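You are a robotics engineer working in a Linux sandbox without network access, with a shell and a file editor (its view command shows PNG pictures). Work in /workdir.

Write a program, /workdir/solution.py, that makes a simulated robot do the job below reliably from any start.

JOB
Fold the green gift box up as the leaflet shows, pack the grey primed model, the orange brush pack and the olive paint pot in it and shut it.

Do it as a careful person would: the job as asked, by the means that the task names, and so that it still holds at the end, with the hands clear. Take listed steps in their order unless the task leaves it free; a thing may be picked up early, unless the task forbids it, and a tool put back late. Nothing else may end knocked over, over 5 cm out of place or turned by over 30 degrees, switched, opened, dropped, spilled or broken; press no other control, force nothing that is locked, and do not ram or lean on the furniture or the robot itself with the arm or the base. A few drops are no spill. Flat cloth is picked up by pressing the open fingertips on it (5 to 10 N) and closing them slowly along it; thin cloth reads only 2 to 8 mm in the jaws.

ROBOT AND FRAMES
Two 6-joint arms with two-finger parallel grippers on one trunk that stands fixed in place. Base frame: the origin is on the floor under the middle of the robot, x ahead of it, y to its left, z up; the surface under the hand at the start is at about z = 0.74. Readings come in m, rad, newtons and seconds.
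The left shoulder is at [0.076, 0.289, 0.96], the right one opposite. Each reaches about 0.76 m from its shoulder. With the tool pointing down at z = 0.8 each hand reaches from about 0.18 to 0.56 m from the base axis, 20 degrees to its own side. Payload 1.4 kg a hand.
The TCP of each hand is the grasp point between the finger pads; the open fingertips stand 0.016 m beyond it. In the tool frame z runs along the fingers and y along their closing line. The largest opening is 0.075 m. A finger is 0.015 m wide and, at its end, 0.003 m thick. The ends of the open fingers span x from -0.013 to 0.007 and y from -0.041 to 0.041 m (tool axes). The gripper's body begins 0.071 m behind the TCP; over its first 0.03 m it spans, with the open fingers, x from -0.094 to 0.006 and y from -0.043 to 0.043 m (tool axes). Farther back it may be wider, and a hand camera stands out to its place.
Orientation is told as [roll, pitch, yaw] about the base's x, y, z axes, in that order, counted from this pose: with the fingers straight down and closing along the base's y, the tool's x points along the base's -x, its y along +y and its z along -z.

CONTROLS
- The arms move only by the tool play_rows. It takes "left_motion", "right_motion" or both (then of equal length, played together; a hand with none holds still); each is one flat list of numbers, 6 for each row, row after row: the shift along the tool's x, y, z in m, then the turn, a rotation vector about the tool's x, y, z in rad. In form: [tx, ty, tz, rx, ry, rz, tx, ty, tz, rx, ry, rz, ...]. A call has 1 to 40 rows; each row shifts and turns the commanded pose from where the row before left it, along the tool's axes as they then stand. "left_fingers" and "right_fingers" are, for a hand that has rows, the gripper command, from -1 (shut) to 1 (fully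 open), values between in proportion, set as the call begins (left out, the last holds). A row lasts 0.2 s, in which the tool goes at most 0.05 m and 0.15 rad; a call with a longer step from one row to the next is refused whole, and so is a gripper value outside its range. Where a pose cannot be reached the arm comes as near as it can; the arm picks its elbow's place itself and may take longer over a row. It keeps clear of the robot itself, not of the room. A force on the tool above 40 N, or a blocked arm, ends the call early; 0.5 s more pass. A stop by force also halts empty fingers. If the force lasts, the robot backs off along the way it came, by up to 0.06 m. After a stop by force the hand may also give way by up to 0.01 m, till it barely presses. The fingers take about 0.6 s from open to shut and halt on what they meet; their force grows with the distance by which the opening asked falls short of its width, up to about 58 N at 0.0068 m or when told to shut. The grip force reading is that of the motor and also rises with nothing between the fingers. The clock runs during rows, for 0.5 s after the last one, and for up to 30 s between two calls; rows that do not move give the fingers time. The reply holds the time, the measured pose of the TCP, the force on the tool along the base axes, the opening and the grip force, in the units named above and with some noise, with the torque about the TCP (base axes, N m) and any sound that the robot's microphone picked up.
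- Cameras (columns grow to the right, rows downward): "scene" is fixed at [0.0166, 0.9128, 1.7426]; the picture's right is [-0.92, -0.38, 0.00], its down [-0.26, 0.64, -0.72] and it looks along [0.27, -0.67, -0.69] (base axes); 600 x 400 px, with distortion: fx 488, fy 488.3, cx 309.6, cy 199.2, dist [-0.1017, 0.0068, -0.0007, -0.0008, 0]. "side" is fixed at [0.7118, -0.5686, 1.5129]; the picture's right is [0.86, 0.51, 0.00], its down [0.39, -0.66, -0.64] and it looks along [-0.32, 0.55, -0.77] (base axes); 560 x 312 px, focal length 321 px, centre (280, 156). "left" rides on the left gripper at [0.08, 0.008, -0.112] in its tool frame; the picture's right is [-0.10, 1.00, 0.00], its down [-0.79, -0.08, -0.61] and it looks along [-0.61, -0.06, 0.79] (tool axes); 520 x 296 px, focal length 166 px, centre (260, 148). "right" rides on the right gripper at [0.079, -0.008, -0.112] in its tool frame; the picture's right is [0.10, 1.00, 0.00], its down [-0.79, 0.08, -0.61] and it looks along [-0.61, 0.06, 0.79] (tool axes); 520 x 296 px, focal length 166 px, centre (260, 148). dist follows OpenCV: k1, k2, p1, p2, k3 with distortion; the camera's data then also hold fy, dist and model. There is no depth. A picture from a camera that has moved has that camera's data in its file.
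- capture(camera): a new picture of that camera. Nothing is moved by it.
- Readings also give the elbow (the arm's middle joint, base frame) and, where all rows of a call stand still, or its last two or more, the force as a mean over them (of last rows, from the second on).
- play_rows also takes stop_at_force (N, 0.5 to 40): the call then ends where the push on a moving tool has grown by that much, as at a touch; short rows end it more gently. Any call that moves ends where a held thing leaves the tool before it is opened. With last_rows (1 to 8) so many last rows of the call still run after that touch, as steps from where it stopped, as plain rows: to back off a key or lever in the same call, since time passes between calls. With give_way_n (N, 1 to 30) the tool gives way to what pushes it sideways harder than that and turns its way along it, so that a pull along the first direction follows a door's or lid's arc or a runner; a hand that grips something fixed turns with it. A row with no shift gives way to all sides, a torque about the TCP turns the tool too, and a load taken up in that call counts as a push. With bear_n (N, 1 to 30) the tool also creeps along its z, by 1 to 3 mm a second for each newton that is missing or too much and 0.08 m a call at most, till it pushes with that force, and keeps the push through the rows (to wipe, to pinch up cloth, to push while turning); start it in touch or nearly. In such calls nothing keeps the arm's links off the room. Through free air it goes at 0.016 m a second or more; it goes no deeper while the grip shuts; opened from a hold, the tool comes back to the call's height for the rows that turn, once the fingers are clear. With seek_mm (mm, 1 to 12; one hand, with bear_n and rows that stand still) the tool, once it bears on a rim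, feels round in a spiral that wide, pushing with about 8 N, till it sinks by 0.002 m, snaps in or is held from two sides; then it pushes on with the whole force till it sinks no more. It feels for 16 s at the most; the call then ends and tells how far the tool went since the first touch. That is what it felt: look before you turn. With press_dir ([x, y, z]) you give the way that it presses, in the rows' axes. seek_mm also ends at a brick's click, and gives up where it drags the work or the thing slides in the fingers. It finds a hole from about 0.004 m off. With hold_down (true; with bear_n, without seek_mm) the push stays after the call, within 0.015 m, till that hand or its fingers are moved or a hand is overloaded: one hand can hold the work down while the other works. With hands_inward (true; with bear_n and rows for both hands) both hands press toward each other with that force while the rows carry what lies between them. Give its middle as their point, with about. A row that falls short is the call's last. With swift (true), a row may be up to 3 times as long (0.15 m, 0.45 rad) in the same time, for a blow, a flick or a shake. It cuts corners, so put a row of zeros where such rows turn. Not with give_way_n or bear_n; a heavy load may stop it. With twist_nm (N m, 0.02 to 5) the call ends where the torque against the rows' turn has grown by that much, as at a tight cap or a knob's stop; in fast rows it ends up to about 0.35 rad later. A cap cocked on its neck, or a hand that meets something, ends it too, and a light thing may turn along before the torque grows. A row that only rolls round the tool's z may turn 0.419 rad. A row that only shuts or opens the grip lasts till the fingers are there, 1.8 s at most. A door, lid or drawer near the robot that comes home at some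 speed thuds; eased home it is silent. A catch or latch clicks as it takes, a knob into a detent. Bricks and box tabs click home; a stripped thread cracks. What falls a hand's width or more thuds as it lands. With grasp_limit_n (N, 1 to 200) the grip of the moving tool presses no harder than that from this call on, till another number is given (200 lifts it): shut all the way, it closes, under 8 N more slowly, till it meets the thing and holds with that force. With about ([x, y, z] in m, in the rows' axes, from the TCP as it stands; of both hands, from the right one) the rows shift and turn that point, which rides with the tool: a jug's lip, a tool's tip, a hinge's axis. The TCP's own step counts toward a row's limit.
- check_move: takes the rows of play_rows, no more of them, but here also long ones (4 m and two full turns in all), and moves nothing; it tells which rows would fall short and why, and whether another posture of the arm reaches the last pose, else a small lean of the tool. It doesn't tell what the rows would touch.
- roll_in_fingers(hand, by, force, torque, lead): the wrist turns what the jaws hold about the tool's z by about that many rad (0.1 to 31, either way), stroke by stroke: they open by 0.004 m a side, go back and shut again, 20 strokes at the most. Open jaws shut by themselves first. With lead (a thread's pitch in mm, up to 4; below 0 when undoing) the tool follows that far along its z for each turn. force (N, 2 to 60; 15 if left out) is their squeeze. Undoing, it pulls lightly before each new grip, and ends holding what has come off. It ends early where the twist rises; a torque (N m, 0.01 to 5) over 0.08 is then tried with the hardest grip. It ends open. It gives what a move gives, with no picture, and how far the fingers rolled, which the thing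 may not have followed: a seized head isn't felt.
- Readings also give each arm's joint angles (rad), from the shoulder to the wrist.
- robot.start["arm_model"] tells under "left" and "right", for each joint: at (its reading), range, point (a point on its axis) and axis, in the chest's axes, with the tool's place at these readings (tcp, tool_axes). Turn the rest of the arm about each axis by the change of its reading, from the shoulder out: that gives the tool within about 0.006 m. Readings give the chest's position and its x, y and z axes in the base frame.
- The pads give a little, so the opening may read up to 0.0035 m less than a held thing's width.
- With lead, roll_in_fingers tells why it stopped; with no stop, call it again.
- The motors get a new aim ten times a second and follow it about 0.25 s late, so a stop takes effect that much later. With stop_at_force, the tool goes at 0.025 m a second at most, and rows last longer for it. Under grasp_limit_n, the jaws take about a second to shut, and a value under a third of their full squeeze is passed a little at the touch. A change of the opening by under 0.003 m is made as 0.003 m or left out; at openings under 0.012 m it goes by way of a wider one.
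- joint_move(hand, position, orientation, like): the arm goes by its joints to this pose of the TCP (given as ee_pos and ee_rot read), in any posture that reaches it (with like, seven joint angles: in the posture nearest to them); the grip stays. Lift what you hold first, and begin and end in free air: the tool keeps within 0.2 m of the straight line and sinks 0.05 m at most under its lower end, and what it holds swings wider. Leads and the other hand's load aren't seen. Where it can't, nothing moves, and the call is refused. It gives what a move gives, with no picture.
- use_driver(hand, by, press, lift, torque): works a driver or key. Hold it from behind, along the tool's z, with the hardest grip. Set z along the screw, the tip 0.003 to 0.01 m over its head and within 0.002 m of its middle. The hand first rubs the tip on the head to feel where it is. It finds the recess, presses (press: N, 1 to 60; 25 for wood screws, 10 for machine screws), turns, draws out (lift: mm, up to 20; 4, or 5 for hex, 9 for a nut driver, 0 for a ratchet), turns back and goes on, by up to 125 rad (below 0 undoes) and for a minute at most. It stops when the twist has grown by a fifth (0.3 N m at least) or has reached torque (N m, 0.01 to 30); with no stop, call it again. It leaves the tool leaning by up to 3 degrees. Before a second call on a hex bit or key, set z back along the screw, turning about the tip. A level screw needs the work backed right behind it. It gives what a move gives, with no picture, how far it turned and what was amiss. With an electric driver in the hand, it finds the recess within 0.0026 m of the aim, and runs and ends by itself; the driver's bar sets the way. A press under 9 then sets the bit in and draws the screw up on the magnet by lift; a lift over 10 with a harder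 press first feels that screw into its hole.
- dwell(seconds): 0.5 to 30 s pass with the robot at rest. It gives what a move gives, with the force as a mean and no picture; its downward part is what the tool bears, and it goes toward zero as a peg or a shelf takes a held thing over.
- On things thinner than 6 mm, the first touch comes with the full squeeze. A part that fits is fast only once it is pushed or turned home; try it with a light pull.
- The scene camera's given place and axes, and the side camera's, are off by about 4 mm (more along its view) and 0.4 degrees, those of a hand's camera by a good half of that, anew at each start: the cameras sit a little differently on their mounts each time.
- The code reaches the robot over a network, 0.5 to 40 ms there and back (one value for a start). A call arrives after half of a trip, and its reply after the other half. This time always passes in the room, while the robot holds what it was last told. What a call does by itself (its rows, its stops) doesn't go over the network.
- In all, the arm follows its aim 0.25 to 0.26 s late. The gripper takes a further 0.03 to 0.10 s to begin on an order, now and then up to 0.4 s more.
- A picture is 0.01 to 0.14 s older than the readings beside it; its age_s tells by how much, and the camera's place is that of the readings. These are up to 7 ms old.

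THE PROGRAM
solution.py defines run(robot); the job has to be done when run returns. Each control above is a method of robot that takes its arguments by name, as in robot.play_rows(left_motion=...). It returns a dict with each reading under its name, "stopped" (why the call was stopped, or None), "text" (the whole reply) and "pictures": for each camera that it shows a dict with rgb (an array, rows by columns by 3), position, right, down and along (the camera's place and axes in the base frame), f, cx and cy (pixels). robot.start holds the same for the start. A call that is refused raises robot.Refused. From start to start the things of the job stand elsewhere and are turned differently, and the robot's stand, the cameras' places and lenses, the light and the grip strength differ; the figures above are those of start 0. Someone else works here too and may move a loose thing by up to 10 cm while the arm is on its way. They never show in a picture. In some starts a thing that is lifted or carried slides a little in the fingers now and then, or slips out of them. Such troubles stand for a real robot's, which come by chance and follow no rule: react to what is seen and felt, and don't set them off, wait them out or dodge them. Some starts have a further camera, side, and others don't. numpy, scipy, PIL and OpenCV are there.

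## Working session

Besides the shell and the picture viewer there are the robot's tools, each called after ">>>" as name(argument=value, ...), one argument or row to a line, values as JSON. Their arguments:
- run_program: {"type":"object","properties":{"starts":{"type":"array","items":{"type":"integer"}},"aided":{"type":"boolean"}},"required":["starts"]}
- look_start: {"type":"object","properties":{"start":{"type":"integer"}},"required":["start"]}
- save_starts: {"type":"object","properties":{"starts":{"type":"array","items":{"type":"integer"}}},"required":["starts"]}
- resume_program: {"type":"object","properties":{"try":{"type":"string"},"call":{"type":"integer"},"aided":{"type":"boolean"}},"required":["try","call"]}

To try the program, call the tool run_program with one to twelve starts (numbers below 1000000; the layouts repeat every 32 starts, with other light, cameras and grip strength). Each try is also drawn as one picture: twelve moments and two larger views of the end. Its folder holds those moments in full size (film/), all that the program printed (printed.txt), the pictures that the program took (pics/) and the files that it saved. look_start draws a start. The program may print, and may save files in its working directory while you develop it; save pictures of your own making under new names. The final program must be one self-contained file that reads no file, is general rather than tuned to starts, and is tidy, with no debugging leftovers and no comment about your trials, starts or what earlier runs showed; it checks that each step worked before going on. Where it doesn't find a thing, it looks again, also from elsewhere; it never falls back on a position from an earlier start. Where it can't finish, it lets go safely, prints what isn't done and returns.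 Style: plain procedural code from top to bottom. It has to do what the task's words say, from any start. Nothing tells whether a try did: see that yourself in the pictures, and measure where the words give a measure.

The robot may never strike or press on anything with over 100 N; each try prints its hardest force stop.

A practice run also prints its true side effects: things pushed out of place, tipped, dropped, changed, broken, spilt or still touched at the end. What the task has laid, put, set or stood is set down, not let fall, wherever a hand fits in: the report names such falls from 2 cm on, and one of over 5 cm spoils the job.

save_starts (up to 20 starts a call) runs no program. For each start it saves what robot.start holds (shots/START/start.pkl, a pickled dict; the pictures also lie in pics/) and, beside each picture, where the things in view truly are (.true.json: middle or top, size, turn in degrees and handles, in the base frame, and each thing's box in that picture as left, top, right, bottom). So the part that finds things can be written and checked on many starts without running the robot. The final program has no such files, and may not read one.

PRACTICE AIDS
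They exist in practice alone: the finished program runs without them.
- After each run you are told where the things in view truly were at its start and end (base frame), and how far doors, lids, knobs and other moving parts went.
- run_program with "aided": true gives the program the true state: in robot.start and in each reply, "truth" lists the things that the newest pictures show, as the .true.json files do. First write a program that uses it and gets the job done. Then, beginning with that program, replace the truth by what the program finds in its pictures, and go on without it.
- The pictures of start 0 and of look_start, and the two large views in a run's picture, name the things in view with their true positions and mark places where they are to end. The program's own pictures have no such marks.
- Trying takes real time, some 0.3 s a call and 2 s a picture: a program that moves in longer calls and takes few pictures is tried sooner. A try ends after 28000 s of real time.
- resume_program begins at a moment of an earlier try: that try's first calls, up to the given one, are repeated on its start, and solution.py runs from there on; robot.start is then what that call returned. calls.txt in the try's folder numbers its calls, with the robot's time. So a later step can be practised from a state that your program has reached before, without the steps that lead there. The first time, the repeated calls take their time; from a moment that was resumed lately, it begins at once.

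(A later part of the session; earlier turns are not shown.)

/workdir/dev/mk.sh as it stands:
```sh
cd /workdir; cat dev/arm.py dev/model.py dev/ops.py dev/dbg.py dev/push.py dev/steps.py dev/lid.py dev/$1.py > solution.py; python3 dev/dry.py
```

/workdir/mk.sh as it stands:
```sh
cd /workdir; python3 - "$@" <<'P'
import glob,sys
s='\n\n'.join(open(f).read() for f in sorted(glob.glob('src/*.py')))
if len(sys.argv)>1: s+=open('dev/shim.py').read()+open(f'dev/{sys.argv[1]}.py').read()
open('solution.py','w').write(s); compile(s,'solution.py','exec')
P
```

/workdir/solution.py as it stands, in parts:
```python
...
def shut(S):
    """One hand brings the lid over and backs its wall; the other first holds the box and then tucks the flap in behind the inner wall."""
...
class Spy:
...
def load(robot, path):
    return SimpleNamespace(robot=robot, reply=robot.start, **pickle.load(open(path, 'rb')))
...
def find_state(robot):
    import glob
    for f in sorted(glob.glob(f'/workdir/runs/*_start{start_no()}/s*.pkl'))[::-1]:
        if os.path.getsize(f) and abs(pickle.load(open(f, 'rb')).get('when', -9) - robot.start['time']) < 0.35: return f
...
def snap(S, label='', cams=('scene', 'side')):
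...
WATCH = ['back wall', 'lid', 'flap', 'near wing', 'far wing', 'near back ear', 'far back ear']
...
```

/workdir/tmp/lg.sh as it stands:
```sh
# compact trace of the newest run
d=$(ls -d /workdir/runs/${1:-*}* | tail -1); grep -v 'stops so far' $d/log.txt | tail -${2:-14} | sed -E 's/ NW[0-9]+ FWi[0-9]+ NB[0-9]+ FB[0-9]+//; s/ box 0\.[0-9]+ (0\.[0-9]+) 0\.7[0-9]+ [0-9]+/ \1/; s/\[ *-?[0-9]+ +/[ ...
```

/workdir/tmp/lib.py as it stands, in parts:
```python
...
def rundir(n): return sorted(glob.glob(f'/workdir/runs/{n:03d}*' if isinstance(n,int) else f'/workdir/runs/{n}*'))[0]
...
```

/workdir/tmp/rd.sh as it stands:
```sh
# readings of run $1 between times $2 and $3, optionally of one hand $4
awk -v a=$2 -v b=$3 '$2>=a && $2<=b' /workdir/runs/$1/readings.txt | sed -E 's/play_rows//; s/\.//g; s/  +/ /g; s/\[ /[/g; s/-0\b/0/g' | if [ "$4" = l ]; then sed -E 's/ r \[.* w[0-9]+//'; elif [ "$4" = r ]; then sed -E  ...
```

```bash
cd /workdir && sed -n '1822p;1829p' solution.py; grep -v "stops so" runs/119_start24/log.txt | awk '/## 6/{f=1} /## 7/{f=0} f{print}' | grep -vE "glance|>>" | sed -E 's/off \[[^]]*\]//; s/NS=.*FW=/FW=/' | cut -c1-100; sh tmp/rd.sh 119_start24 744 760 l | cut -c1-50 | tr '\n' '|'; echo; sh tmp/rd.sh 119_start24 890 906 r | cut -c1-60| tr '\n' '|'; echo; sh tmp/rd.sh 119_start26 378 385 l | cut -c1-60| tr '\n' '|'; ls runs/119_start29/s06*.pkl
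cat > dev/r4.py <<'EOF'
WATCH[:] = ['back wall', 'lid', 'flap', 'near wing', 'far wing', 'wall top', 'inner wall']
_play = play; ON = [0]
def play(S, goals, *a, **k):
    _play(S, goals, *a, **k)
    if ON[0]:
        ON[0] += 1
        if ON[0] % 2 == 0: snap(S, ON[0], ('scene',))
_steer = steer
def steer(S, *a, **k):
    ON[0] = 1; snap(S, 'go', ('scene',)); _steer(S, *a, **k); ON[0] = 0
def run(robot):
    robot = Spy(robot); S = load(robot, find_state(robot)); S.tried = []
    shut(S); snap(S, 'end', ('scene',))
EOF
./mk.sh r4
```

```text
    follow(S, work, [11], still=3, jaws=0.013)
    release(S, work, 0.02)
705s ## 6 lock_front call 303 real 785
705s roll_in
705s   prepare r27:0.74 l83:0.80
759s !! Miss stopped in row 2 (left hand): the force on the tool passed its limit at 40 N (the readi
759s let_go
781s   look box 0.395 0.027 -6  FW=90 WT=89(77) IW=90(102)
781s roll_in
781s   best_place 0.38 [ 0.37   0.02  -0.207]
781s move_box [ 0.37   0.02  -0.207]
827s   look box 0.374 0.018 -12  FW=90 WT=88(77) IW=90(102)
827s   best_place 0.38 [ 0.37   0.02  -0.207]
860s   prepare r15:0.35 l213:0.40
905s !! Miss stopped in row 1 (right hand): the force on the tool passed its limit at 40 N (the read
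905s let_go
927s   look box 0.375 0.017 -12  FW=92 WT=49(83) IW=49(96)
316 7443 l [402 87 756] F[0 1 19] w00 |317 7489 l [402 83 756] F[-1 1 17] w00 |318 7534 l [402 81 756] F[1 -1 17] w00 |319 7579 l [401 78 756] F[0 -2 16] w00 |320 7587 l [406 72 762] F[1 -1 0] w00 |321 7594 joint_move l [406 74 761] F[3 -2 -1] w00 |
360 8920 [355 -46 773] F[-1 -1 3] w90 click, click|361 8934 [355 -45 773] F[1 -1 3] w130 |362 8953 [341 -43 802] F[0 1 -1] w130 |363 8978 [341 -43 803] F[0 0 0] w90 |364 9019 [343 -43 794] F[-1 -1 32] w90 |365 9043 [342 -42 799] F[2 0 8] w90 |366 9052 [341 -43 785] F[0 -1 0] w200 |367 9059 joint_move [341 -43 785] F[0 0 0] w200 |
196 3787 l [501 193 818] F[-7 -1 2] w548 |197 3798 l [502 193 779] F[0 0 2] w548 |198 3806 l [503 194 778] F[6 2 0] w548 |199 3821 l [487 183 776] F[4 3 3] w548 |200 3835 l [481 179 780] F[-4 1 2] w20 |201 3843 joint_move l [481 179 781] F[3 0 1] w20 |202 3850 joint_move l [481 179 780] F[1 0 -1] w20 |runs/119_start29/s0602.pkl
runs/119_start29/s0626.pkl
```

>>> resume_program(
  try="119_start29",
  call=626,
  aided=true,
)

```text
start 29: the program ran to its end; ended at 1372 s after 61 calls; force stops 0; side effects: none; picture: runs/120_start29/film.png
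truly, at the start (base frame, m): green gift box middle [0.458, 0.079, 0.741], turned 1.0 degrees; grey primed model middle [0.489, -0.271, 0.757], turned -101.0 degrees; green gift box inside top [0.458, 0.081, 0.743], turned 1.0 degrees; orange brush pack middle [0.387, -0.167, 0.75], turned 24.0 degrees; olive paint pot middle [0.551, -0.167, 0.756], turned -37.0 degrees; green gift box left side middle [0.342, 0.076, 0.741], turned to 0.0 degrees (shut 90.0, open 0.0); green gift box left back ear middle [0.34, 0.177, 0.741], turned to 0.0 degrees (shut 90.0, open 0.0); green gift box left front ear middle [0.345, -0.026, 0.741], turned to -0.0 degrees (shut 90.0, open 0.0); green gift box back wall middle [0.456, 0.18, 0.741], turned to -0.0 degrees (shut 90.0, open 0.0); green gift box front wall middle [0.461, -0.022, 0.741], turned to -0.0 degrees (shut 90.0, open 0.0); green gift box left lid wing middle [0.348, 0.277, 0.741], turned to 0.0 degrees (shut 90.0, open 0.0); green gift box wall top middle [0.461, -0.05, 0.741], turned to -0.0 degrees (shut 90.0, open 0.0); green gift box inner wall middle [0.462, -0.077, 0.741], turned to 0.0 degrees (shut 90.0, open 0.0); green gift box lid middle [0.454, 0.276, 0.741], turned to 0.0 degrees (shut 90.0, open 0.0); green gift box right side middle [0.575, 0.082, 0.741], turned to 0.0 degrees (shut 90.0, open 0.0); green gift box right back ear middle [0.572, 0.182, 0.741], turned to 0.0 degrees (shut 90.0, open 0.0)
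truly, at the end (base frame, m): green gift box middle [0.413, 0.011, 0.741], turned 9.0 degrees; grey primed model middle [0.419, 0.047, 0.76], turned -80.0 degrees; green gift box inside top [0.413, 0.013, 0.743], turned 9.0 degrees; orange brush pack middle [0.4, -0.013, 0.753], turned 7.0 degrees; olive paint pot middle [0.474, 0.002, 0.759], turned 14.0 degrees; green gift box lid middle [0.412, 0.018, 0.787], turned to 95.2 degrees (shut 90.0, open 0.0); green gift box back wall middle [0.401, 0.088, 0.766], turned to 87.6 degrees (shut 90.0, open 0.0); green gift box right back ear middle [0.465, 0.094, 0.766], turned to 89.4 degrees (shut 90.0, open 0.0); green gift box left back ear middle [0.338, 0.074, 0.766], turned to 89.4 degrees (shut 90.0, open 0.0); green gift box right lid wing middle [0.499, 0.03, 0.768], turned to 89.0 degrees (shut 90.0, open 0.0); green gift box left lid wing middle [0.326, 0.002, 0.768], turned to 88.9 degrees (shut 90.0, open 0.0); green gift box right side middle [0.504, 0.026, 0.766], turned to 89.7 degrees (shut 90.0, open 0.0); green gift box left side middle [0.323, -0.003, 0.766], turned to 89.7 degrees (shut 90.0, open 0.0); green gift box lid flap middle [0.424, -0.056, 0.764], turned to 76.3 degrees (shut 90.0, open 0.0); green gift box inner wall middle [0.428, -0.08, 0.791], turned to 65.2 degrees (shut 90.0, open 0.0); green gift box right front ear middle [0.487, -0.053, 0.766], turned to 86.1 degrees (shut 90.0, open 0.0)
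truly, parts that move: green gift box left side turns from 90 (shut) to 0 (open) degrees: 0 at the start, 0 to 160 on the way, 89.7 at the end; green gift box left back ear turns from 90 (shut) to 0 (open) degrees: 0 at the start, -70.6 to 148.7 on the way, 89.4 at the end; green gift box left front ear turns from 90 (shut) to 0 (open) degrees: -0 at the start, -70.2 to 130 on the way, 86.3 at the end; green gift box back wall turns from 90 (shut) to 0 (open) degrees: -0 at the start, -2.2 to 90.5 on the way, 87.6 at the end; green gift box front wall turns from 90 (shut) to 0 (open) degrees: -0 at the start, -5.8 to 90.5 on the way, 40.4 at the end; green gift box left lid wing turns from 90 (shut) to 0 (open) degrees: 0 at the start, 0 to 149 on the way, 88.9 at the end; green gift box wall top turns from 90 (shut) to 0 (open) degrees: -0 at the start, -0.7 to 83.6 on the way, 47.9 at the end; green gift box inner wall turns from 90 (shut) to 0 (open) degrees: 0 at the start, -3.6 to 111.4 on the way, 65.2 at the end
```

```bash
cd /workdir && grep -v "stops so" runs/120_start29/log.txt | tail -16 | sed -E 's/ box 0\.[0-9]+ (0\.[0-9]+) (0\.7[0-9]+) [0-9]+/ \1 \2/; s/\[ +/[/g; s/  +/ /g; s/ NW[0-9]+ FWi[0-9]+//' | cut -c1-150; grep "prepare" runs/119_start{22,23,25,27,28,30}/log.txt | awk -F: '{a[$1]=$0} END{for(k in a) print a[k]}' | sed 's/runs\/119_//; s/\/log.txt//' | tr '\n' '|'
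```

```text
1262s best_place 0.80 [0.42 0.02 0.177]
1262s move_box [0.42 0.02 0.177]
1278s look box 0.418 0.020 10 off [4.6 6.2 0.9] NB=88 FB=90 FW=90(52) WT=90(48) IW=90(65) BW=16(13) LID=2(6) NW=89 FWi=90 FL=62(59)
1278s prepare l2:0.75 r7:0.80
1310s go 0.012 0.741 BW90 LID50 FL59 WT48 IW65 l [1 50 70] f[0.3 -2.3 -3.7] r [4 -52 159] f[-0.1 -0. -0.7]
1312s 2 0.012 0.741 BW90 LID50 FL59 WT48 IW65 l [1 50 70] f[0.2 -2.3 -3.6] r [8 -51 133] f[-0.1 -0.1 -1.2]
1314s 4 0.012 0.741 BW90 LID62 FL59 WT48 IW65 l [1 51 65] f[-0.2 -0.3 -0.3] r [8 -58 103] f[-0.2 0.1 -0.9]
1317s 6 0.012 0.741 BW89 LID59 FL82 WT48 IW65 l [-1 51 65] f[-0.1 -0.7 0.2] r [7 -42 106] f[-0. 1.5 -1.5]
1320s 8 0.012 0.741 BW88 LID60 FL98 WT48 IW65 l [-1 51 65] f[0.2 -1.3 0.3] r [7 -34 100] f[-0.1 2.2 -2. ]
1322s 10 0.012 0.741 BW86 LID64 FL105 WT48 IW65 l [-1 53 64] f[0.5 -2.7 -0.5] r [7 -30 94] f[0.1 2.5 -2.8]
1324s 12 0.012 0.741 BW86 LID73 FL105 WT48 IW66 l [0 51 59] f[0.9 -5.3 -3.5] r [7 -36 77] f[0. 2.1 -2. ]
1327s 14 0.012 0.741 BW87 LID76 FL109 WT48 IW65 l [2 50 53] f[0.5 -5.1 -2.8] r [8 -37 67] f[0.1 2.4 -2.5]
1330s 16 0.011 0.741 BW87 LID78 FL108 WT48 IW67 l [1 48 46] f[0.2 -5.4 -8. ] r [9 -38 64] f[0.1 2.2 -2.1]
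1332s 18 0.011 0.741 BW88 LID95 FL77 WT48 IW65 l [2 47 30] f[-0.4 -0.9 -9.2] r [5 -45 63] f[-0.3 0.1 0.4]
1335s 20 0.011 0.741 BW88 LID95 FL77 WT48 IW65 l [2 50 33] f[-0.9 1.2 -8.2] r [7 -62 77] f[0. -0.3 0.5]
1372s end 0.011 0.741 BW88 LID95 FL76 WT48 IW65 l [0 50 94] f[-0.1 0.5 1.2] r [-208 -413 246] f[-0.6 0.1 1.3]
start28:1309s   prepare l2:0.80 r7:0.80|start27:1336s   prepare l2:0.80 r7:0.76|start25:1392s   prepare l2:0.80 r7:0.80|start23:1303s   prepare l2:0.79 r7:0.74|start22:1331s   prepare l2:0.80 r7:0.72|start30:1357s   prepare l2:0.80 r7:0.80|
```

```bash
cd /workdir && export OMP_NUM_THREADS=1 OPENBLAS_NUM_THREADS=1; python3 - <<'EOF'
exec(open('/workdir/tmp/lib.py').read())
for r in ('119_start29','119_start3','119_start28','119_start22'):
    out=[];last=None
    for f in sorted(glob.glob(rundir(r)+'/views/*.pkl')):
        x=pickle.load(open(f,'rb')); T=x['truth']
        if x['folds']['front wall']>80 and 'wall top' in T:
            v=round(T['wall top']['now'])
            if v!=last: out.append(f"{x['reply']['time']:.0f}:{v}"); last=v
    print(r,' '.join(out))
EOF
```

```text
119_start29 814:79 885:77 902:76 985:74 1038:73 1111:72 1160:71 1379:76 1480:78 1581:79
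119_start3 902:79 972:78 989:77 1020:76 1077:75 1109:74 1214:73 1425:74
119_start28 862:82 931:83 949:82 1083:81 1405:90
119_start22 887:80 1072:79 1127:78 1328:77 1428:78
```

```bash
cd /workdir; wc -l src/*.py; cat mk.sh; cat src/l_main.py; cat src/k_fold.py
```

```text
   230 src/a_arm.py
    80 src/b_card.py
   228 src/c_eyes.py
   149 src/d_plan.py
   197 src/e_move.py
   167 src/f_jobs.py
   138 src/g_survey.py
   109 src/h_look.py
   183 src/i_items.py
   147 src/j_box.py
   265 src/k_fold.py
    98 src/l_main.py
  1991 total
cd /workdir; python3 - "$@" <<'P'
import glob,sys
s='\n\n'.join(open(f).read() for f in sorted(glob.glob('src/*.py')))
if len(sys.argv)>1: s+=open('dev/shim.py').read()+open(f'dev/{sys.argv[1]}.py').read()
open('solution.py','w').write(s); compile(s,'solution.py','exec')
P
# ---------------------------------------------------------------- the job

def until(S, what, done, action, tries=4, check=look):
    """Does an action, and looks at what came of it, till it has worked."""
    S.tried = []
    for S.tries in range(tries + 1):
        try:
            if S.tries and check:
                check(S)
            if done():
                return
            if S.tries < tries:
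                action()
        except Miss:
            let_go(S)
    raise GiveUp(f'could not {what}')


def bend(S, name, angle, action, *details):
    """Repeats an action till a crease stands at this angle; the more tries it takes, the less will do."""
    until(S, f'fold the {name}', lambda: S.folds[name] > angle - 2.5 * S.tries, lambda: action(S, *details), 5)


def get_ready(S):
    settle(S)
    until(S, 'survey the table', lambda: S.surveyed, lambda: survey(S), 2, None)


def clear_table(S):
    until(S, 'set the items aside', lambda: not any(in_the_way(S, name) for name in ITEMS),
          lambda: set_aside(S, [name for name in ITEMS if in_the_way(S, name)]), 12, None)


def place_blank(S):
    rounds = len(S.rounds)
    until(S, 'bring the blank within reach', lambda: len(S.rounds) > rounds, lambda: bring_blank(S), 3, None)


def fold_sides(S):
    bend(S, 'far side', 50, raise_far_side)
    bend(S, 'near side', 50, raise_near_side)
    for name in SIDES:
        bend(S, name, 86, press_side, name)


def fold_ears(S):
    for name, top, least in zip(EARS, (130, 130, 148, 148), (71, 71, 82, 82)):
        bend(S, name, least, fold_ear, name, top)


def fold_front(S):
    bend(S, 'front wall', 39, raise_front)
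    for name in SIDES:
        bend(S, name, 85, straighten, name)


def lock_front(S):
    until(S, 'lock the inner wall', lambda: S.folds['front wall'] > 80 and (clicked(S) or S.tries > 2), lambda: roll_in(S), 5)
    for name in SIDES + FRONT:
        S.folds[name] = 90
        S.creased.discard(name)


def fold_back(S):
    bend(S, 'back wall', 32, raise_back)


def fold_lid(S):
    for name in ('far wing', 'near wing'):
        bend(S, name, 38, twist, name, 105, 0)
        bend(S, name, 86, twist, name, 152, 20)
    bend(S, 'flap', 48, twist, 'flap', 120, 0)


def pack_items(S):
    for name in ITEMS:
        until(S, f'pack the {name}', lambda: is_packed(S, name), lambda: pack(S, name), 8)


def shut_box(S):
    until(S, 'shut the lid', lambda: S.folds['back wall'] > 78 and S.folds['back wall'] + S.folds['lid'] > 170,
          lambda: shut(S) if S.folds['flap'] > 45 else twist(S, 'flap', 120, 0), 6)


STAGES = (get_ready, clear_table, place_blank, fold_sides, fold_ears, fold_front, lock_front, fold_back, fold_lid, pack_items, shut_box)


def run(robot):
    S = begin(robot)
    for k, stage in enumerate(STAGES):
        try:
            stage(S)
        except (GiveUp, robot.Refused) as reason:
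            print(f'Stopped: {reason}. Not done:', ', '.join(left.__name__.replace('_', ' ') for left in STAGES[k:]))
            break
    else:
        print('The box is folded, packed and shut.')
    let_go(S)
# ---------------------------------------------------------------- folding

def pin(S, way):
    arrive(S, way)
    glance(S, way.hand)
    follow(S, way, [1], 0.03, fix=1)
    follow(S, way, [2, 3], (0.004, 0.02))


def unpin(S, way):
    follow(S, way, [2, 1, 0], (0.03, 0.01, 0.03))


def grip_card(S, way, k, speed=0.02, still=3):
    follow(S, way, [k], speed, jaws=0, still=still, grasp_limit_n=200)
    if width(S, way.hand) < 0.0008:
        raise Miss('the fingers missed the card')


def release(S, way, jaws):
    play(S, {way.hand: [S.command[way.hand]]}, still=2, jaws=jaws)


def expect(S, name, angle):
    S.creased.add(name)
    S.folds[name] = angle


def fold_over(S, way, name, first):
    """Turns a gripped side up and well past upright, brings it back and lets it go."""
    expect(S, name, 67)
    follow(S, way, range(first, first + 5), 0.012, still=10)
    follow(S, way, range(first + 5, first + 8))
    release(S, way, 0.04)
    follow(S, way, [first + 8])


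def grip_side(S, way):
    follow(S, way, [1], fix=1)
    follow(S, way, [2], 0.008)
    grip_card(S, way, 2)


def raise_far_side(S):
    """The near side is pinned and the blank tipped up on that crease by its far edge, which then stays up high enough to be gripped."""
    if S.folds['far side'] > 12:
        way, = prepare(S, 0, far_side_job)
        arrive(S, way)
        grip_side(S, way)
        return fold_over(S, way, 'far side', 3)
    work, aid = prepare(S, 0, sweep_job)
    pin(S, aid)
    arrive(S, work)
    expect(S, 'far side', 10)
    expect(S, 'near side', 13)
    follow(S, work, [1, 2], (0.03, 0.004))
    follow(S, work, range(3, 12), 0.012, still=8)
    follow(S, work, range(12, 16), 0.015)
    for way in options(S, far_side_job(S, [work.hand]).work, S.box)[:1]:
        follow(S, way, [0], jaws=way.opening)
        grip_side(S, way)
        unpin(S, aid)
        route(S, aid.hand, home(aid.hand))
        return fold_over(S, way, 'far side', 3)
    unpin(S, aid)


def raise_near_side(S):
    work, aid = prepare(S, 0, near_side_job)
    pin(S, aid)
    arrive(S, work)
    follow(S, work, [1], 0.03, fix=1)
    follow(S, work, [2], 0.004, still=1)
    work.poses[0][2:5, 2] = felt(S, work.hand, work.poses[2][2])[0][2]
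    follow(S, work, [2, 3], 0.008, still=1)
    grip_card(S, work, 4)
    fold_over(S, work, 'near side', 5)
    unpin(S, aid)


def press_side(S, name):
    """Presses a side far inward for a while, so that it springs back no further than upright."""
    work, aid = prepare(S, 0, press_job, name)
    pin(S, aid)
    arrive(S, work)
    follow(S, work, [1, 2], 0.015)
    steer(S, [(work, [3])], 0.015)
    rest, command = joints_of(S, work, [4, 5])
    play(S, {work.hand: [within_lag(work.hand, *pair) for pair in zip(rest, command + work.extra)]}, 0.015)
    wait(S, 28)
    expect(S, name, 90)
    for ear in EARS:
        if PANELS[ear].parent == name:
            expect(S, ear, -20)
    follow(S, work, range(6, 10), 0.025)
    unpin(S, aid)


def fold_ear(S, name, top):
    work, aid = prepare(S, 1, ear_job, name, top)
    pin(S, aid)
    arrive(S, work, 0.075 if S.folds[name] < 30 else 0.04)
    glance(S, work.hand)
    follow(S, work, [1])
    grip_card(S, work, 2, 0.006, 2)
    expect(S, name, 0.6 * top)
    follow(S, work, range(3, 7), 0.015, still=2)
    wait(S, 20)
    follow(S, work, [7, 8])
    release(S, work, 0.024)
    follow(S, work, [9], 0.03)
    unpin(S, aid)


def raise_front(S):
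    """One hand lifts the box by its near side, so that the other gets a finger under the inner wall and can draw the front wall up."""
    work, aid = prepare(S, 1, front_job)
    arrive(S, aid, 0.035)
    glance(S, aid.hand)
    follow(S, aid, [1])
    grip_card(S, aid, 1)
    follow(S, aid, [2])
    arrive(S, work)
    follow(S, work, [1], fix=1)
    follow(S, work, [2], 0.01)
    grip_card(S, work, 3)
    for name, angle in (('front wall', 56), ('wall top', 5), ('inner wall', 5)):
        expect(S, name, angle)
    together(S, [(aid, [3, 4]), (work, [4, 5])], still=1)
    together(S, [(aid, [5, 5]), (work, [6, 7])], still=4)
    wait(S, 25)
    follow(S, work, [8, 9])
    release(S, work, 0.04)
    follow(S, work, [10])
    follow(S, aid, [6], still=2)
    release(S, aid, 0.04)
    follow(S, aid, [7])


def straighten(S, name):
    way, = prepare(S, 1, upright_job, name, 94)
    arrive(S, way)
    follow(S, way, [1])
    grip_card(S, way, 2, still=5)
    release(S, way, 0.03)
    follow(S, way, [0])


def clicked(S):
    return S.sounds.count('click') > 1


def roll_in(S):
    """Pushes the front wall upright, rolls the inner wall over the ears, squeezes the two together and presses the tabs into the floor.

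    Where the tabs catch on the floor on their way, the squeezed walls are rocked till they lie together. Before the walls are
    let go, the pads slide down them under a light squeeze, which sets the tabs into the mouths of their slots."""
    work, aid = prepare(S, 1, roll_job)
    pin(S, aid)
    arrive(S, work)
    follow(S, work, [1, 2])
    follow(S, work, range(3, 9), 0.01)
    wait(S, 10)
    if S.folds['front wall'] < 80:
        S.sounds = ''
    for name in FRONT:
        expect(S, name, 90)
    follow(S, work, [9], 0.008, still=2)
    follow(S, work, [10], 0.012, still=1)
    follow(S, work, [11], 0.006, jaws=0, grasp_limit_n=24, still=12)
    for squeeze in (24, 30, 40, 50):
        if width(S, work.hand) > 0.0102:
            follow(S, work, [12, 13], 0.01, jaws=0, grasp_limit_n=squeeze, still=4)
    follow(S, work, [11], still=3, jaws=0.013)
    follow(S, work, [14], 0.008, still=1)
    follow(S, work, [14], still=7, jaws=0, grasp_limit_n=13)
    follow(S, work, [15], 0.008, still=2)
    follow(S, work, [16], 0.015, still=2)
    across = turn(2, S.box[2])[:, 1]
    S.box = S.box + across * ((felt(S, work.hand)[0] - work.poses[0][16]) @ across)
    release(S, work, 0.02)
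    follow(S, work, [17])
    follow(S, work, [18], jaws=0, grasp_limit_n=200, still=2, fix=1)
    for k in (19, 20, 21):
        if not clicked(S):
            follow(S, work, [k], 0.01, still=2)
    follow(S, work, [22, 23])
    unpin(S, aid)


def hold_wall(S, way):
    arrive(S, way)
    glance(S, way.hand)
    follow(S, way, [1], fix=1)
    grip_card(S, way, 1)


def leave_wall(S, way):
    follow(S, way, [1])
    release(S, way, 0.035)
    follow(S, way, [0])


def raise_back(S):
    """One hand tips the tray on its front crease, so that the other can take the flap and draw lid and back wall up."""
    work, aid = prepare(S, 1, back_job)
    hold_wall(S, aid)
    follow(S, aid, [2, 3], 0.015, still=2)
    S.folds['pitch'] = 25
    try:
        arrive(S, work, 0.075)
    finally:
        del S.folds['pitch']
    follow(S, work, [1], 0.015)
    grip_card(S, work, 1)
    for name, angle in (('back wall', 42), ('lid', 0), ('flap', 0)):
        expect(S, name, angle)
    together(S, [(aid, [4, 5]), (work, [2, 3])])
    follow(S, work, range(4, 8), still=2)
    wait(S, 25)
    follow(S, work, [8, 9])
    release(S, work, 0.05)
    follow(S, work, [10])
    leave_wall(S, aid)


def twist(S, name, top, seconds):
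    """Grips a wing or the flap and turns it about its crease to top, while the other hand holds the box down."""
    first = 35 if name == 'flap' and S.folds[name] < 25 else min(S.folds[name] + 45, 100)
    work, aid = prepare(S, 2, twist_job, name, first, top, (0, -30, 30) if name == 'flap' else (0, 20, -22))
    hold_wall(S, aid)
    follow(S, aid, [2])
    arrive(S, work, 0.075)
    follow(S, work, [1], still=1)
    grip_card(S, work, 2, 0.004)
    expect(S, name, (0.59 if seconds else 0.5) * top)
    follow(S, work, [3, 4], still=2)
    if seconds:
        wait(S, seconds)
    follow(S, work, [5, 6])
    release(S, work, 0.03)
    follow(S, work, [7])
    leave_wall(S, aid)


def shut(S):
    """One hand brings the lid over and backs its wall; the other first holds the box and then tucks the flap in behind the inner wall."""
    work, aid = prepare(S, 2, shut_job)
    arrive(S, aid)
    follow(S, aid, [1], still=2, fix=1)
    follow(S, aid, [2, 3], (0.004, 0.02), still=2)
    arrive(S, work, 0.0)
    for name in ('back wall', 'lid'):
        expect(S, name, 54)
    follow(S, work, range(1, 8), 0.012, still=1)
    follow(S, work, [8], 0.012, jaws=0.072, still=1)
    follow(S, aid, range(4, 8), 0.015)
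    follow(S, work, [9, 10], 0.006)
    follow(S, aid, [8])
    steer(S, [(work, [10, 11, 12, 13, 14, 15, 15, 16, 17, 18]), (aid, [9, 10, 11, 12, 13, 14, 15, 15, 16, 17])])
    follow(S, aid, [18], 0.015)
    route(S, aid.hand, home(aid.hand), 0.0)
    follow(S, work, [19], 0.012, still=2)
    wait(S, 25)
    follow(S, work, [20, 21], 0.012)
```

```bash
cd /workdir; cat src/f_jobs.py
```

```text
SIDES = ('far side', 'near side')
EARS = ('far front ear', 'near front ear', 'far back ear', 'near back ear')
FRONT = ('front wall', 'wall top', 'inner wall', *EARS[:2])


def sweep_job(S):
    def edge(roll, push, lift, out=48):
        return step(out, -1.4, -10 - roll / 2, (-push, lift), 22, folds={'roll': roll, 'near side': roll})
    steps = [step(60, 40, -10, finger=22), step(60, 7, -10, finger=22), step(60, -1.4, -10, (0, -3), 22), step(48, -1.4, -10, (-7, -2), 22)]
    steps += [edge(roll, 7, 1.4 * min(1, roll / 12)) for roll in (1, 6, 12, 20, 30, 40, 48, 56)]
    steps += [edge(45, 7, 0.3), edge(35, 5, 0.3), edge(26, 4, 0.3), edge(24, 0, 0, 73)]
    tipped = [{**S.folds, 'roll': roll, 'near side': roll} for roll in (20, 40, 58)]
    work = crease_ways(S, 'far side', steps, (0, -20, 20, -40, 40), range(-24, 25, 12), 0.044, ['left'])
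    aid = hold_ways(S, [(-104.4, y) for y in (0, -30, 30)], (3.5, 0, -17), states=tipped)
    return job([work], [aid], in_line=(1, 0.021), then=[far_side_job(S, ['left'])])


def fold_steps(name, radius, first):
    up = [polar(angle, radius, push=(0, -3 - 2 * (angle > 100)), folds={name: angle}) for angle in (first, 72, 90, 108, 125)]
    down = [polar(angle, radius, push=(0, -2), folds={name: angle}) for angle in (108, 90, 72)]
    return up + down + [polar(72, radius, back=55, folds={name: 70})]


def far_side_job(S, hands=SIDE):
    steps = [step(62, 45, -35, finger=27), step(62, 5, -35, finger=27), step(34, 1.5, -35, (-1, -1.5), 27)] + fold_steps('far side', 21, 55)
    return job([crease_ways(S, 'far side', steps, (0, -20, 20, -40, 40), opening=0.055, hands=hands)])


def near_side_job(S):
    work = []
    for tilt in (-40, -34, -28):
        steps = [step(62, 40, tilt, finger=21), step(62, 7, tilt, finger=21), step(62, -1.4, tilt, (0, -3), 21), step(30, -1.4, tilt, (-3.5, -2), 21),
                 step(28, -1.4, tilt, (-2, -3), 5)] + fold_steps('near side', 30, 90 + tilt)
        work.append(crease_ways(S, 'near side', steps, (0, -25, 25, -50, 50), opening=0.036))
        work[-1].cost += (tilt + 40) / 30
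    return job(work, [hold_ways(S, [(x, y) for x in (0, -40, 40) for y in (-100, 100, -150, 160)], (-2, 0, -15))])


def press_job(S, name):
    def onto(angle, radius, *push):
        return polar(angle, radius, 0, push=push, finger=-3, folds={name: angle})
    force = min(14.5 + 2 * S.tries, 18)
    steps = [step(50, 74, finger=-3), step(45, 31, finger=-3), onto(100, 35, -3, 0), onto(118, 37, -3.5, -2), onto(138, 36, -5, -9),
             onto(149, 36, -5, -force), onto(138, 35, -2, -5), onto(115, 34, -1, 0), step(20, 34, finger=-3), step(20, 74, finger=-3)]
    aid = hold_ways(S, [(x, y) for x in (0, -40, 40) for y in (-100, 100, -150, 160)], PANELS[name].axes @ [3.5, 0, -18])
    return job([crease_ways(S, name, steps, (0, -20, 20), range(-24, 25, 12), 0.0)], [aid])


def ear_job(S, name, top):
    now, side = S.folds[name], {PANELS[name].parent: 88}
    first, rest = max(now + 10, 10), 0.6 * top + 4
    def at(angle, radius=36, **more):
        return polar(angle, radius, folds={name: angle, **side}, **more)
    middle = (first + now) / 2
    steps = [polar(middle, 38, first - 90, back=back) for back in (50, 0)]
    steps += [at(angle) for angle in np.linspace(first, top, 5)] + [at((top + rest) / 2), at(rest), at(rest, back=50)]
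    work = crease_ways(S, name, steps, [0], [s * a for s in (1, -1) for a in (90, 78, 102, 66, 114)], 0.04, best_lean=90)
    aid = hold_ways(S, [(x, y) for x in (0, -60, 60) for y in (-40, 40, -150, 160)], (0, 0, -12))
    aid.cost += 4 * length(aid.spot / 1000 - PANELS[name].crease[:2])
    return job([keep_off_card(S, work, range(2, 7), [name])], [aid])


def front_job(S):
    def link(wall, inner, *push, roll=0):
        folds = {'front wall': wall, 'wall top': inner - wall, 'roll': roll}
        return step(49 * cos(wall) + 25 * cos(inner), 49 * sin(wall) + 25 * sin(inner), inner - 90, push or (0, 0), folds=folds)
    steps = [step(125, 69, -46, finger=28), step(115, 13, -46, finger=28), step(80, 13, -46, finger=28), step(78, 13, -46),
             link(25, 55, 0, 3), link(50, 70, -4, 3), link(75, 80, -5, 1), link(90, 88, -5, 0), link(80, 85), link(58, 78), link(58, 78)]
    steps[-1].back = 0.06
    work = crease_ways(S, 'front wall', steps, [-50], opening=0.05)
    steps = [step(4, 82, -3), polar(88, 33, -3), step(0, 76, -3), step(1, 47, -2, (0, -5)), step(1, 33, -2, (0, -9), along=4),
             step(1, 33, -2, (0, -9), along=5), polar(90, 33, 2), step(0, 82)]
    aid = keep_off_card(S, crease_ways(S, 'near side', steps, (-22, -30, -14, 0), range(-36, 37, 6), 0.02), [1], ['near side'], 0.035, -0.002)
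    return job([work], [aid], (slice(2, 9), slice(2, 6)))


def upright_job(S, name, angle):
    steps = [polar(90, 28, back=50), polar(90, 28), polar(angle, 28, folds={name: angle})]
    return job([keep_off_card(S, crease_ways(S, name, steps, (0, -20, 20)), [1], [name], 0.04)])


def rolled(S):
    """The angle between the front wall and the inner wall; it is seen far better than either of their two creases."""
    return S.folds['wall top'] + S.folds['inner wall']


def roll_job(S):
    def upon(angle, radius, normal, toward):
        c, s = cos(angle), sin(angle)
        return step(-radius * s + 1.4 * c, 49 + radius * c + 1.4 * s, 0, (toward * s - normal * c, -normal * s - toward * c), -29)
    wall = np.clip(S.folds['front wall'], 30, 55)
    if rolled(S) < 60:
        opening, out, up = 0.055, 101 * cos(wall) + 20, 101 * sin(wall) - 12
        steps = [step(out, 119, finger=-29), step(out, up, finger=-29), step(40, 71, 0, (-1, 0), -29), upon(0, 36, 3, 0), upon(25, 32, 5, 1.5),
                 upon(45, 24, 7, 3), upon(65, 18, 10, 3), upon(85, 17, 13, 2), upon(100, 17, 17, 0), step(-16, 43, 0, (2, -24), -29),
                 step(-16, 24, 0, (3, -8), -29)]
    else:
        opening = 0.033
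        steps = [step(out, up, tilt, push, 18) for out, up, tilt, *push in (
            (100, 62, -62, 0, 0), (55, 25, -62, 0, 0), (28, 26, -62, 0, 0), (14, 29, -62, -3, 0), (3, 32, -55, -5, 0), (3, 35, -40, -5, 0),
            (3, 38, -25, -4, -2), (3, 38, -12, -3, -4), (3, 34, 0, -2, -6), (3, 27, 0, -1, -8), (3, 20, 0, 0, -8))]
    steps += [step(-3, 17, 0, (0, -4)), step(-3, 13, 0, (0, -14)), step(1, 22, -10, (0, 4)), step(-3, 32, 0, (0, 3)), step(-3, 13, 0, (0, -25)),
              step(-3, 13), step(-3, 63), step(-5.5, 61), *[step(-5.5, 51, 0, (0, -force)) for force in (12, 21, 30, 0)], step(-3, 90)]
    work = crease_ways(S, 'front wall', steps, (0, -12, 12), range(-24, 25, 12), opening)
    aid = hold_ways(S, [(x, y) for x in (0, -20, 20) for y in (13, 28, 43)], (0, -2, -18))
    return job([keep_off_card(S, work, [12], FRONT, 0.03)], [aid], in_line=(0, 0.021))


def wall_grip(S, steps, shifts=(0, -25, 25)):
    return keep_off_card(S, crease_ways(S, 'front wall', steps, shifts, range(-30, 31, 15), 0.045), [1], FRONT, 0.045)


def back_job(S):
    def tray(pitch, push, back=0):
        return step(-3.3, 23, push=(0, -push), back=back, folds={'pitch': pitch})
    def flap(pitch, wall, lid, back=0, push=0):
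        return step(19, 0, -90, (3 * push, 1.5 * push), back=back, folds={'pitch': pitch, 'back wall': wall, 'lid': lid})
    aid = wall_grip(S, [tray(0, 0, 60), tray(0, 0), tray(12, 3), tray(25, 3), tray(12, 4), tray(0, 8)])
    steps = [flap(25, 0, 0, 60), flap(25, 0, 0), flap(12, 13, 0)] + [flap(0, wall, 0, push=1) for wall in (25, 45, 70, 91)]
    steps += [flap(0, 93, 0), flap(0, 70, 0), flap(0, 54, 0), flap(0, 54, 0, 50)]
    work = crease_ways(S, 'flap', steps, (0, -30, 30), range(-30, 31, 15), 0.06, own=True)
    return job([work], [aid], (slice(None), [5]))


def twist_job(S, name, first, top, shifts):
    now, wall, rest = S.folds[name], S.folds['back wall'], 0.595 * top + 2
    middle, last, work = (first + now) / 2 if now > 30 else first, max(rest, first - 10), []
    for end in (15, 30, 45, 60, 75):
        steps = [polar(middle, 36, first - 90, back=30), polar(middle, 20, first - 90), polar(first, 20, folds={name: first})]
        steps += [polar(angle, 20, folds={name: angle, 'back wall': wall + (end - wall) * share})
                  for angle, share in (((first + top) / 2, 0.5), (top, 1), ((top + rest) / 2, 0.5))]
        steps += [polar(last, 20, folds={name: last}), polar(last, 42, back=28, folds={name: rest})]
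        work.append(keep_off_card(S, crease_ways(S, name, steps, shifts, range(-75, 76, 15), 0.03), (2, 3, 4), [name]))
        work[-1].cost += abs(end - wall) / 200
    aid = wall_grip(S, [step(-3.3, 23, back=60), step(-3.3, 23), step(-3.3, 23, push=(0, -8))])
    return job(work, [aid], (slice(None), [2]))


def shut_job(S):
    def upon(out, up, *push):
        """The backs of both fingers over the front wall."""
        return step(out, up, -30, push or (0, 0), across=0)
    def pinch(lid, flap, *push, back=0):
        """The outer finger on the flap and the inner one on the lid."""
        reach = 142.8 + 28 * cos(flap) / sin(flap) + 1.4
        return step(reach * sin(lid) + 28 * cos(lid) - 153.2, 50.4 + reach * cos(lid) - 28 * sin(lid), 54 - lid, push or (0, 0), 25, back)
    def lid(wall, angle, tilt, push, out=122, off=0, finger=0, brace=0):
        wall, angle = max(wall, S.folds['back wall']), max(angle, S.folds['lid'])
        a = wall + angle
        return step(out, -3 - off, -tilt - a, (-brace * cos(a), push + brace * sin(a)), finger, folds={'back wall': wall, 'lid': angle})
    def span(angle, tilt, push, brace=0):
        """One finger on the lid and the other behind the back wall."""
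        return lid(90, angle, tilt, push, (73 * cos(tilt) - 0.8 + 3 * cos(angle)) / sin(angle), 0, -37, brace)
    ajar = np.clip(S.folds['lid'] + 14, 62, 69)
    steps = [upon(-4, 90), upon(-12, 66), upon(-12, 55, 0, -3), upon(-12, 55, -2, -17), upon(-12, 55, 0, -3), upon(-10, 60), upon(32, 75), upon(32, 155),
             pinch(54, 50, back=28), pinch(54, 50), pinch(ajar, 56, 0.5, -1.5), pinch(ajar, 75, -1.5, -1.5), pinch(ajar, 93, -3, -2),
             pinch(ajar + 1, 110, -3.5, -2.3), pinch(71, 110, -3, -1.5), pinch(78, 108, -3, -1.5), pinch(78, 100, -2, -1, back=5),
             pinch(78, 84, back=12), pinch(78, 70, back=70)]
    aid = crease_ways(S, 'front wall', steps, [0], (0, -10, 10, -20, 20), 0.05)
    steps = [lid(0, 0, 58, 0, 175, 22), lid(0, 0, 58, 0, 125, 12), lid(50, 0, 58, 0.5), lid(70, 0, 55, 1), lid(90, 0, 52, 1.5), lid(90, 20, 48, 2),
             lid(90, 38, 45, 2.3, 95), lid(90, 46, 42, 3, 62), lid(90, 46, 42, 3, 60, 0, -37), lid(90, 51, 42, 3, 62, 0, -37), span(54, 44, 3),
             span(54, 44, 0, 0.5), span(54, 44, 0, 1.5), span(54, 44, 0, 2.5), span(56, 43, 0, 3), span(68, 40, 0, 3), span(78, 38, 4, 3),
             span(82, 36, 9, 2), span(88, 30, 10, 1), span(90, 26, 14), span(90, 26, 0), lid(90, 90, 26, 0, 60, 60, -37)]
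    work = crease_ways(S, 'lid', steps, [0], range(-30, 31, 15), 0.07, own=True)
    return job([work], [aid], (slice(0, 6), [3]))
```

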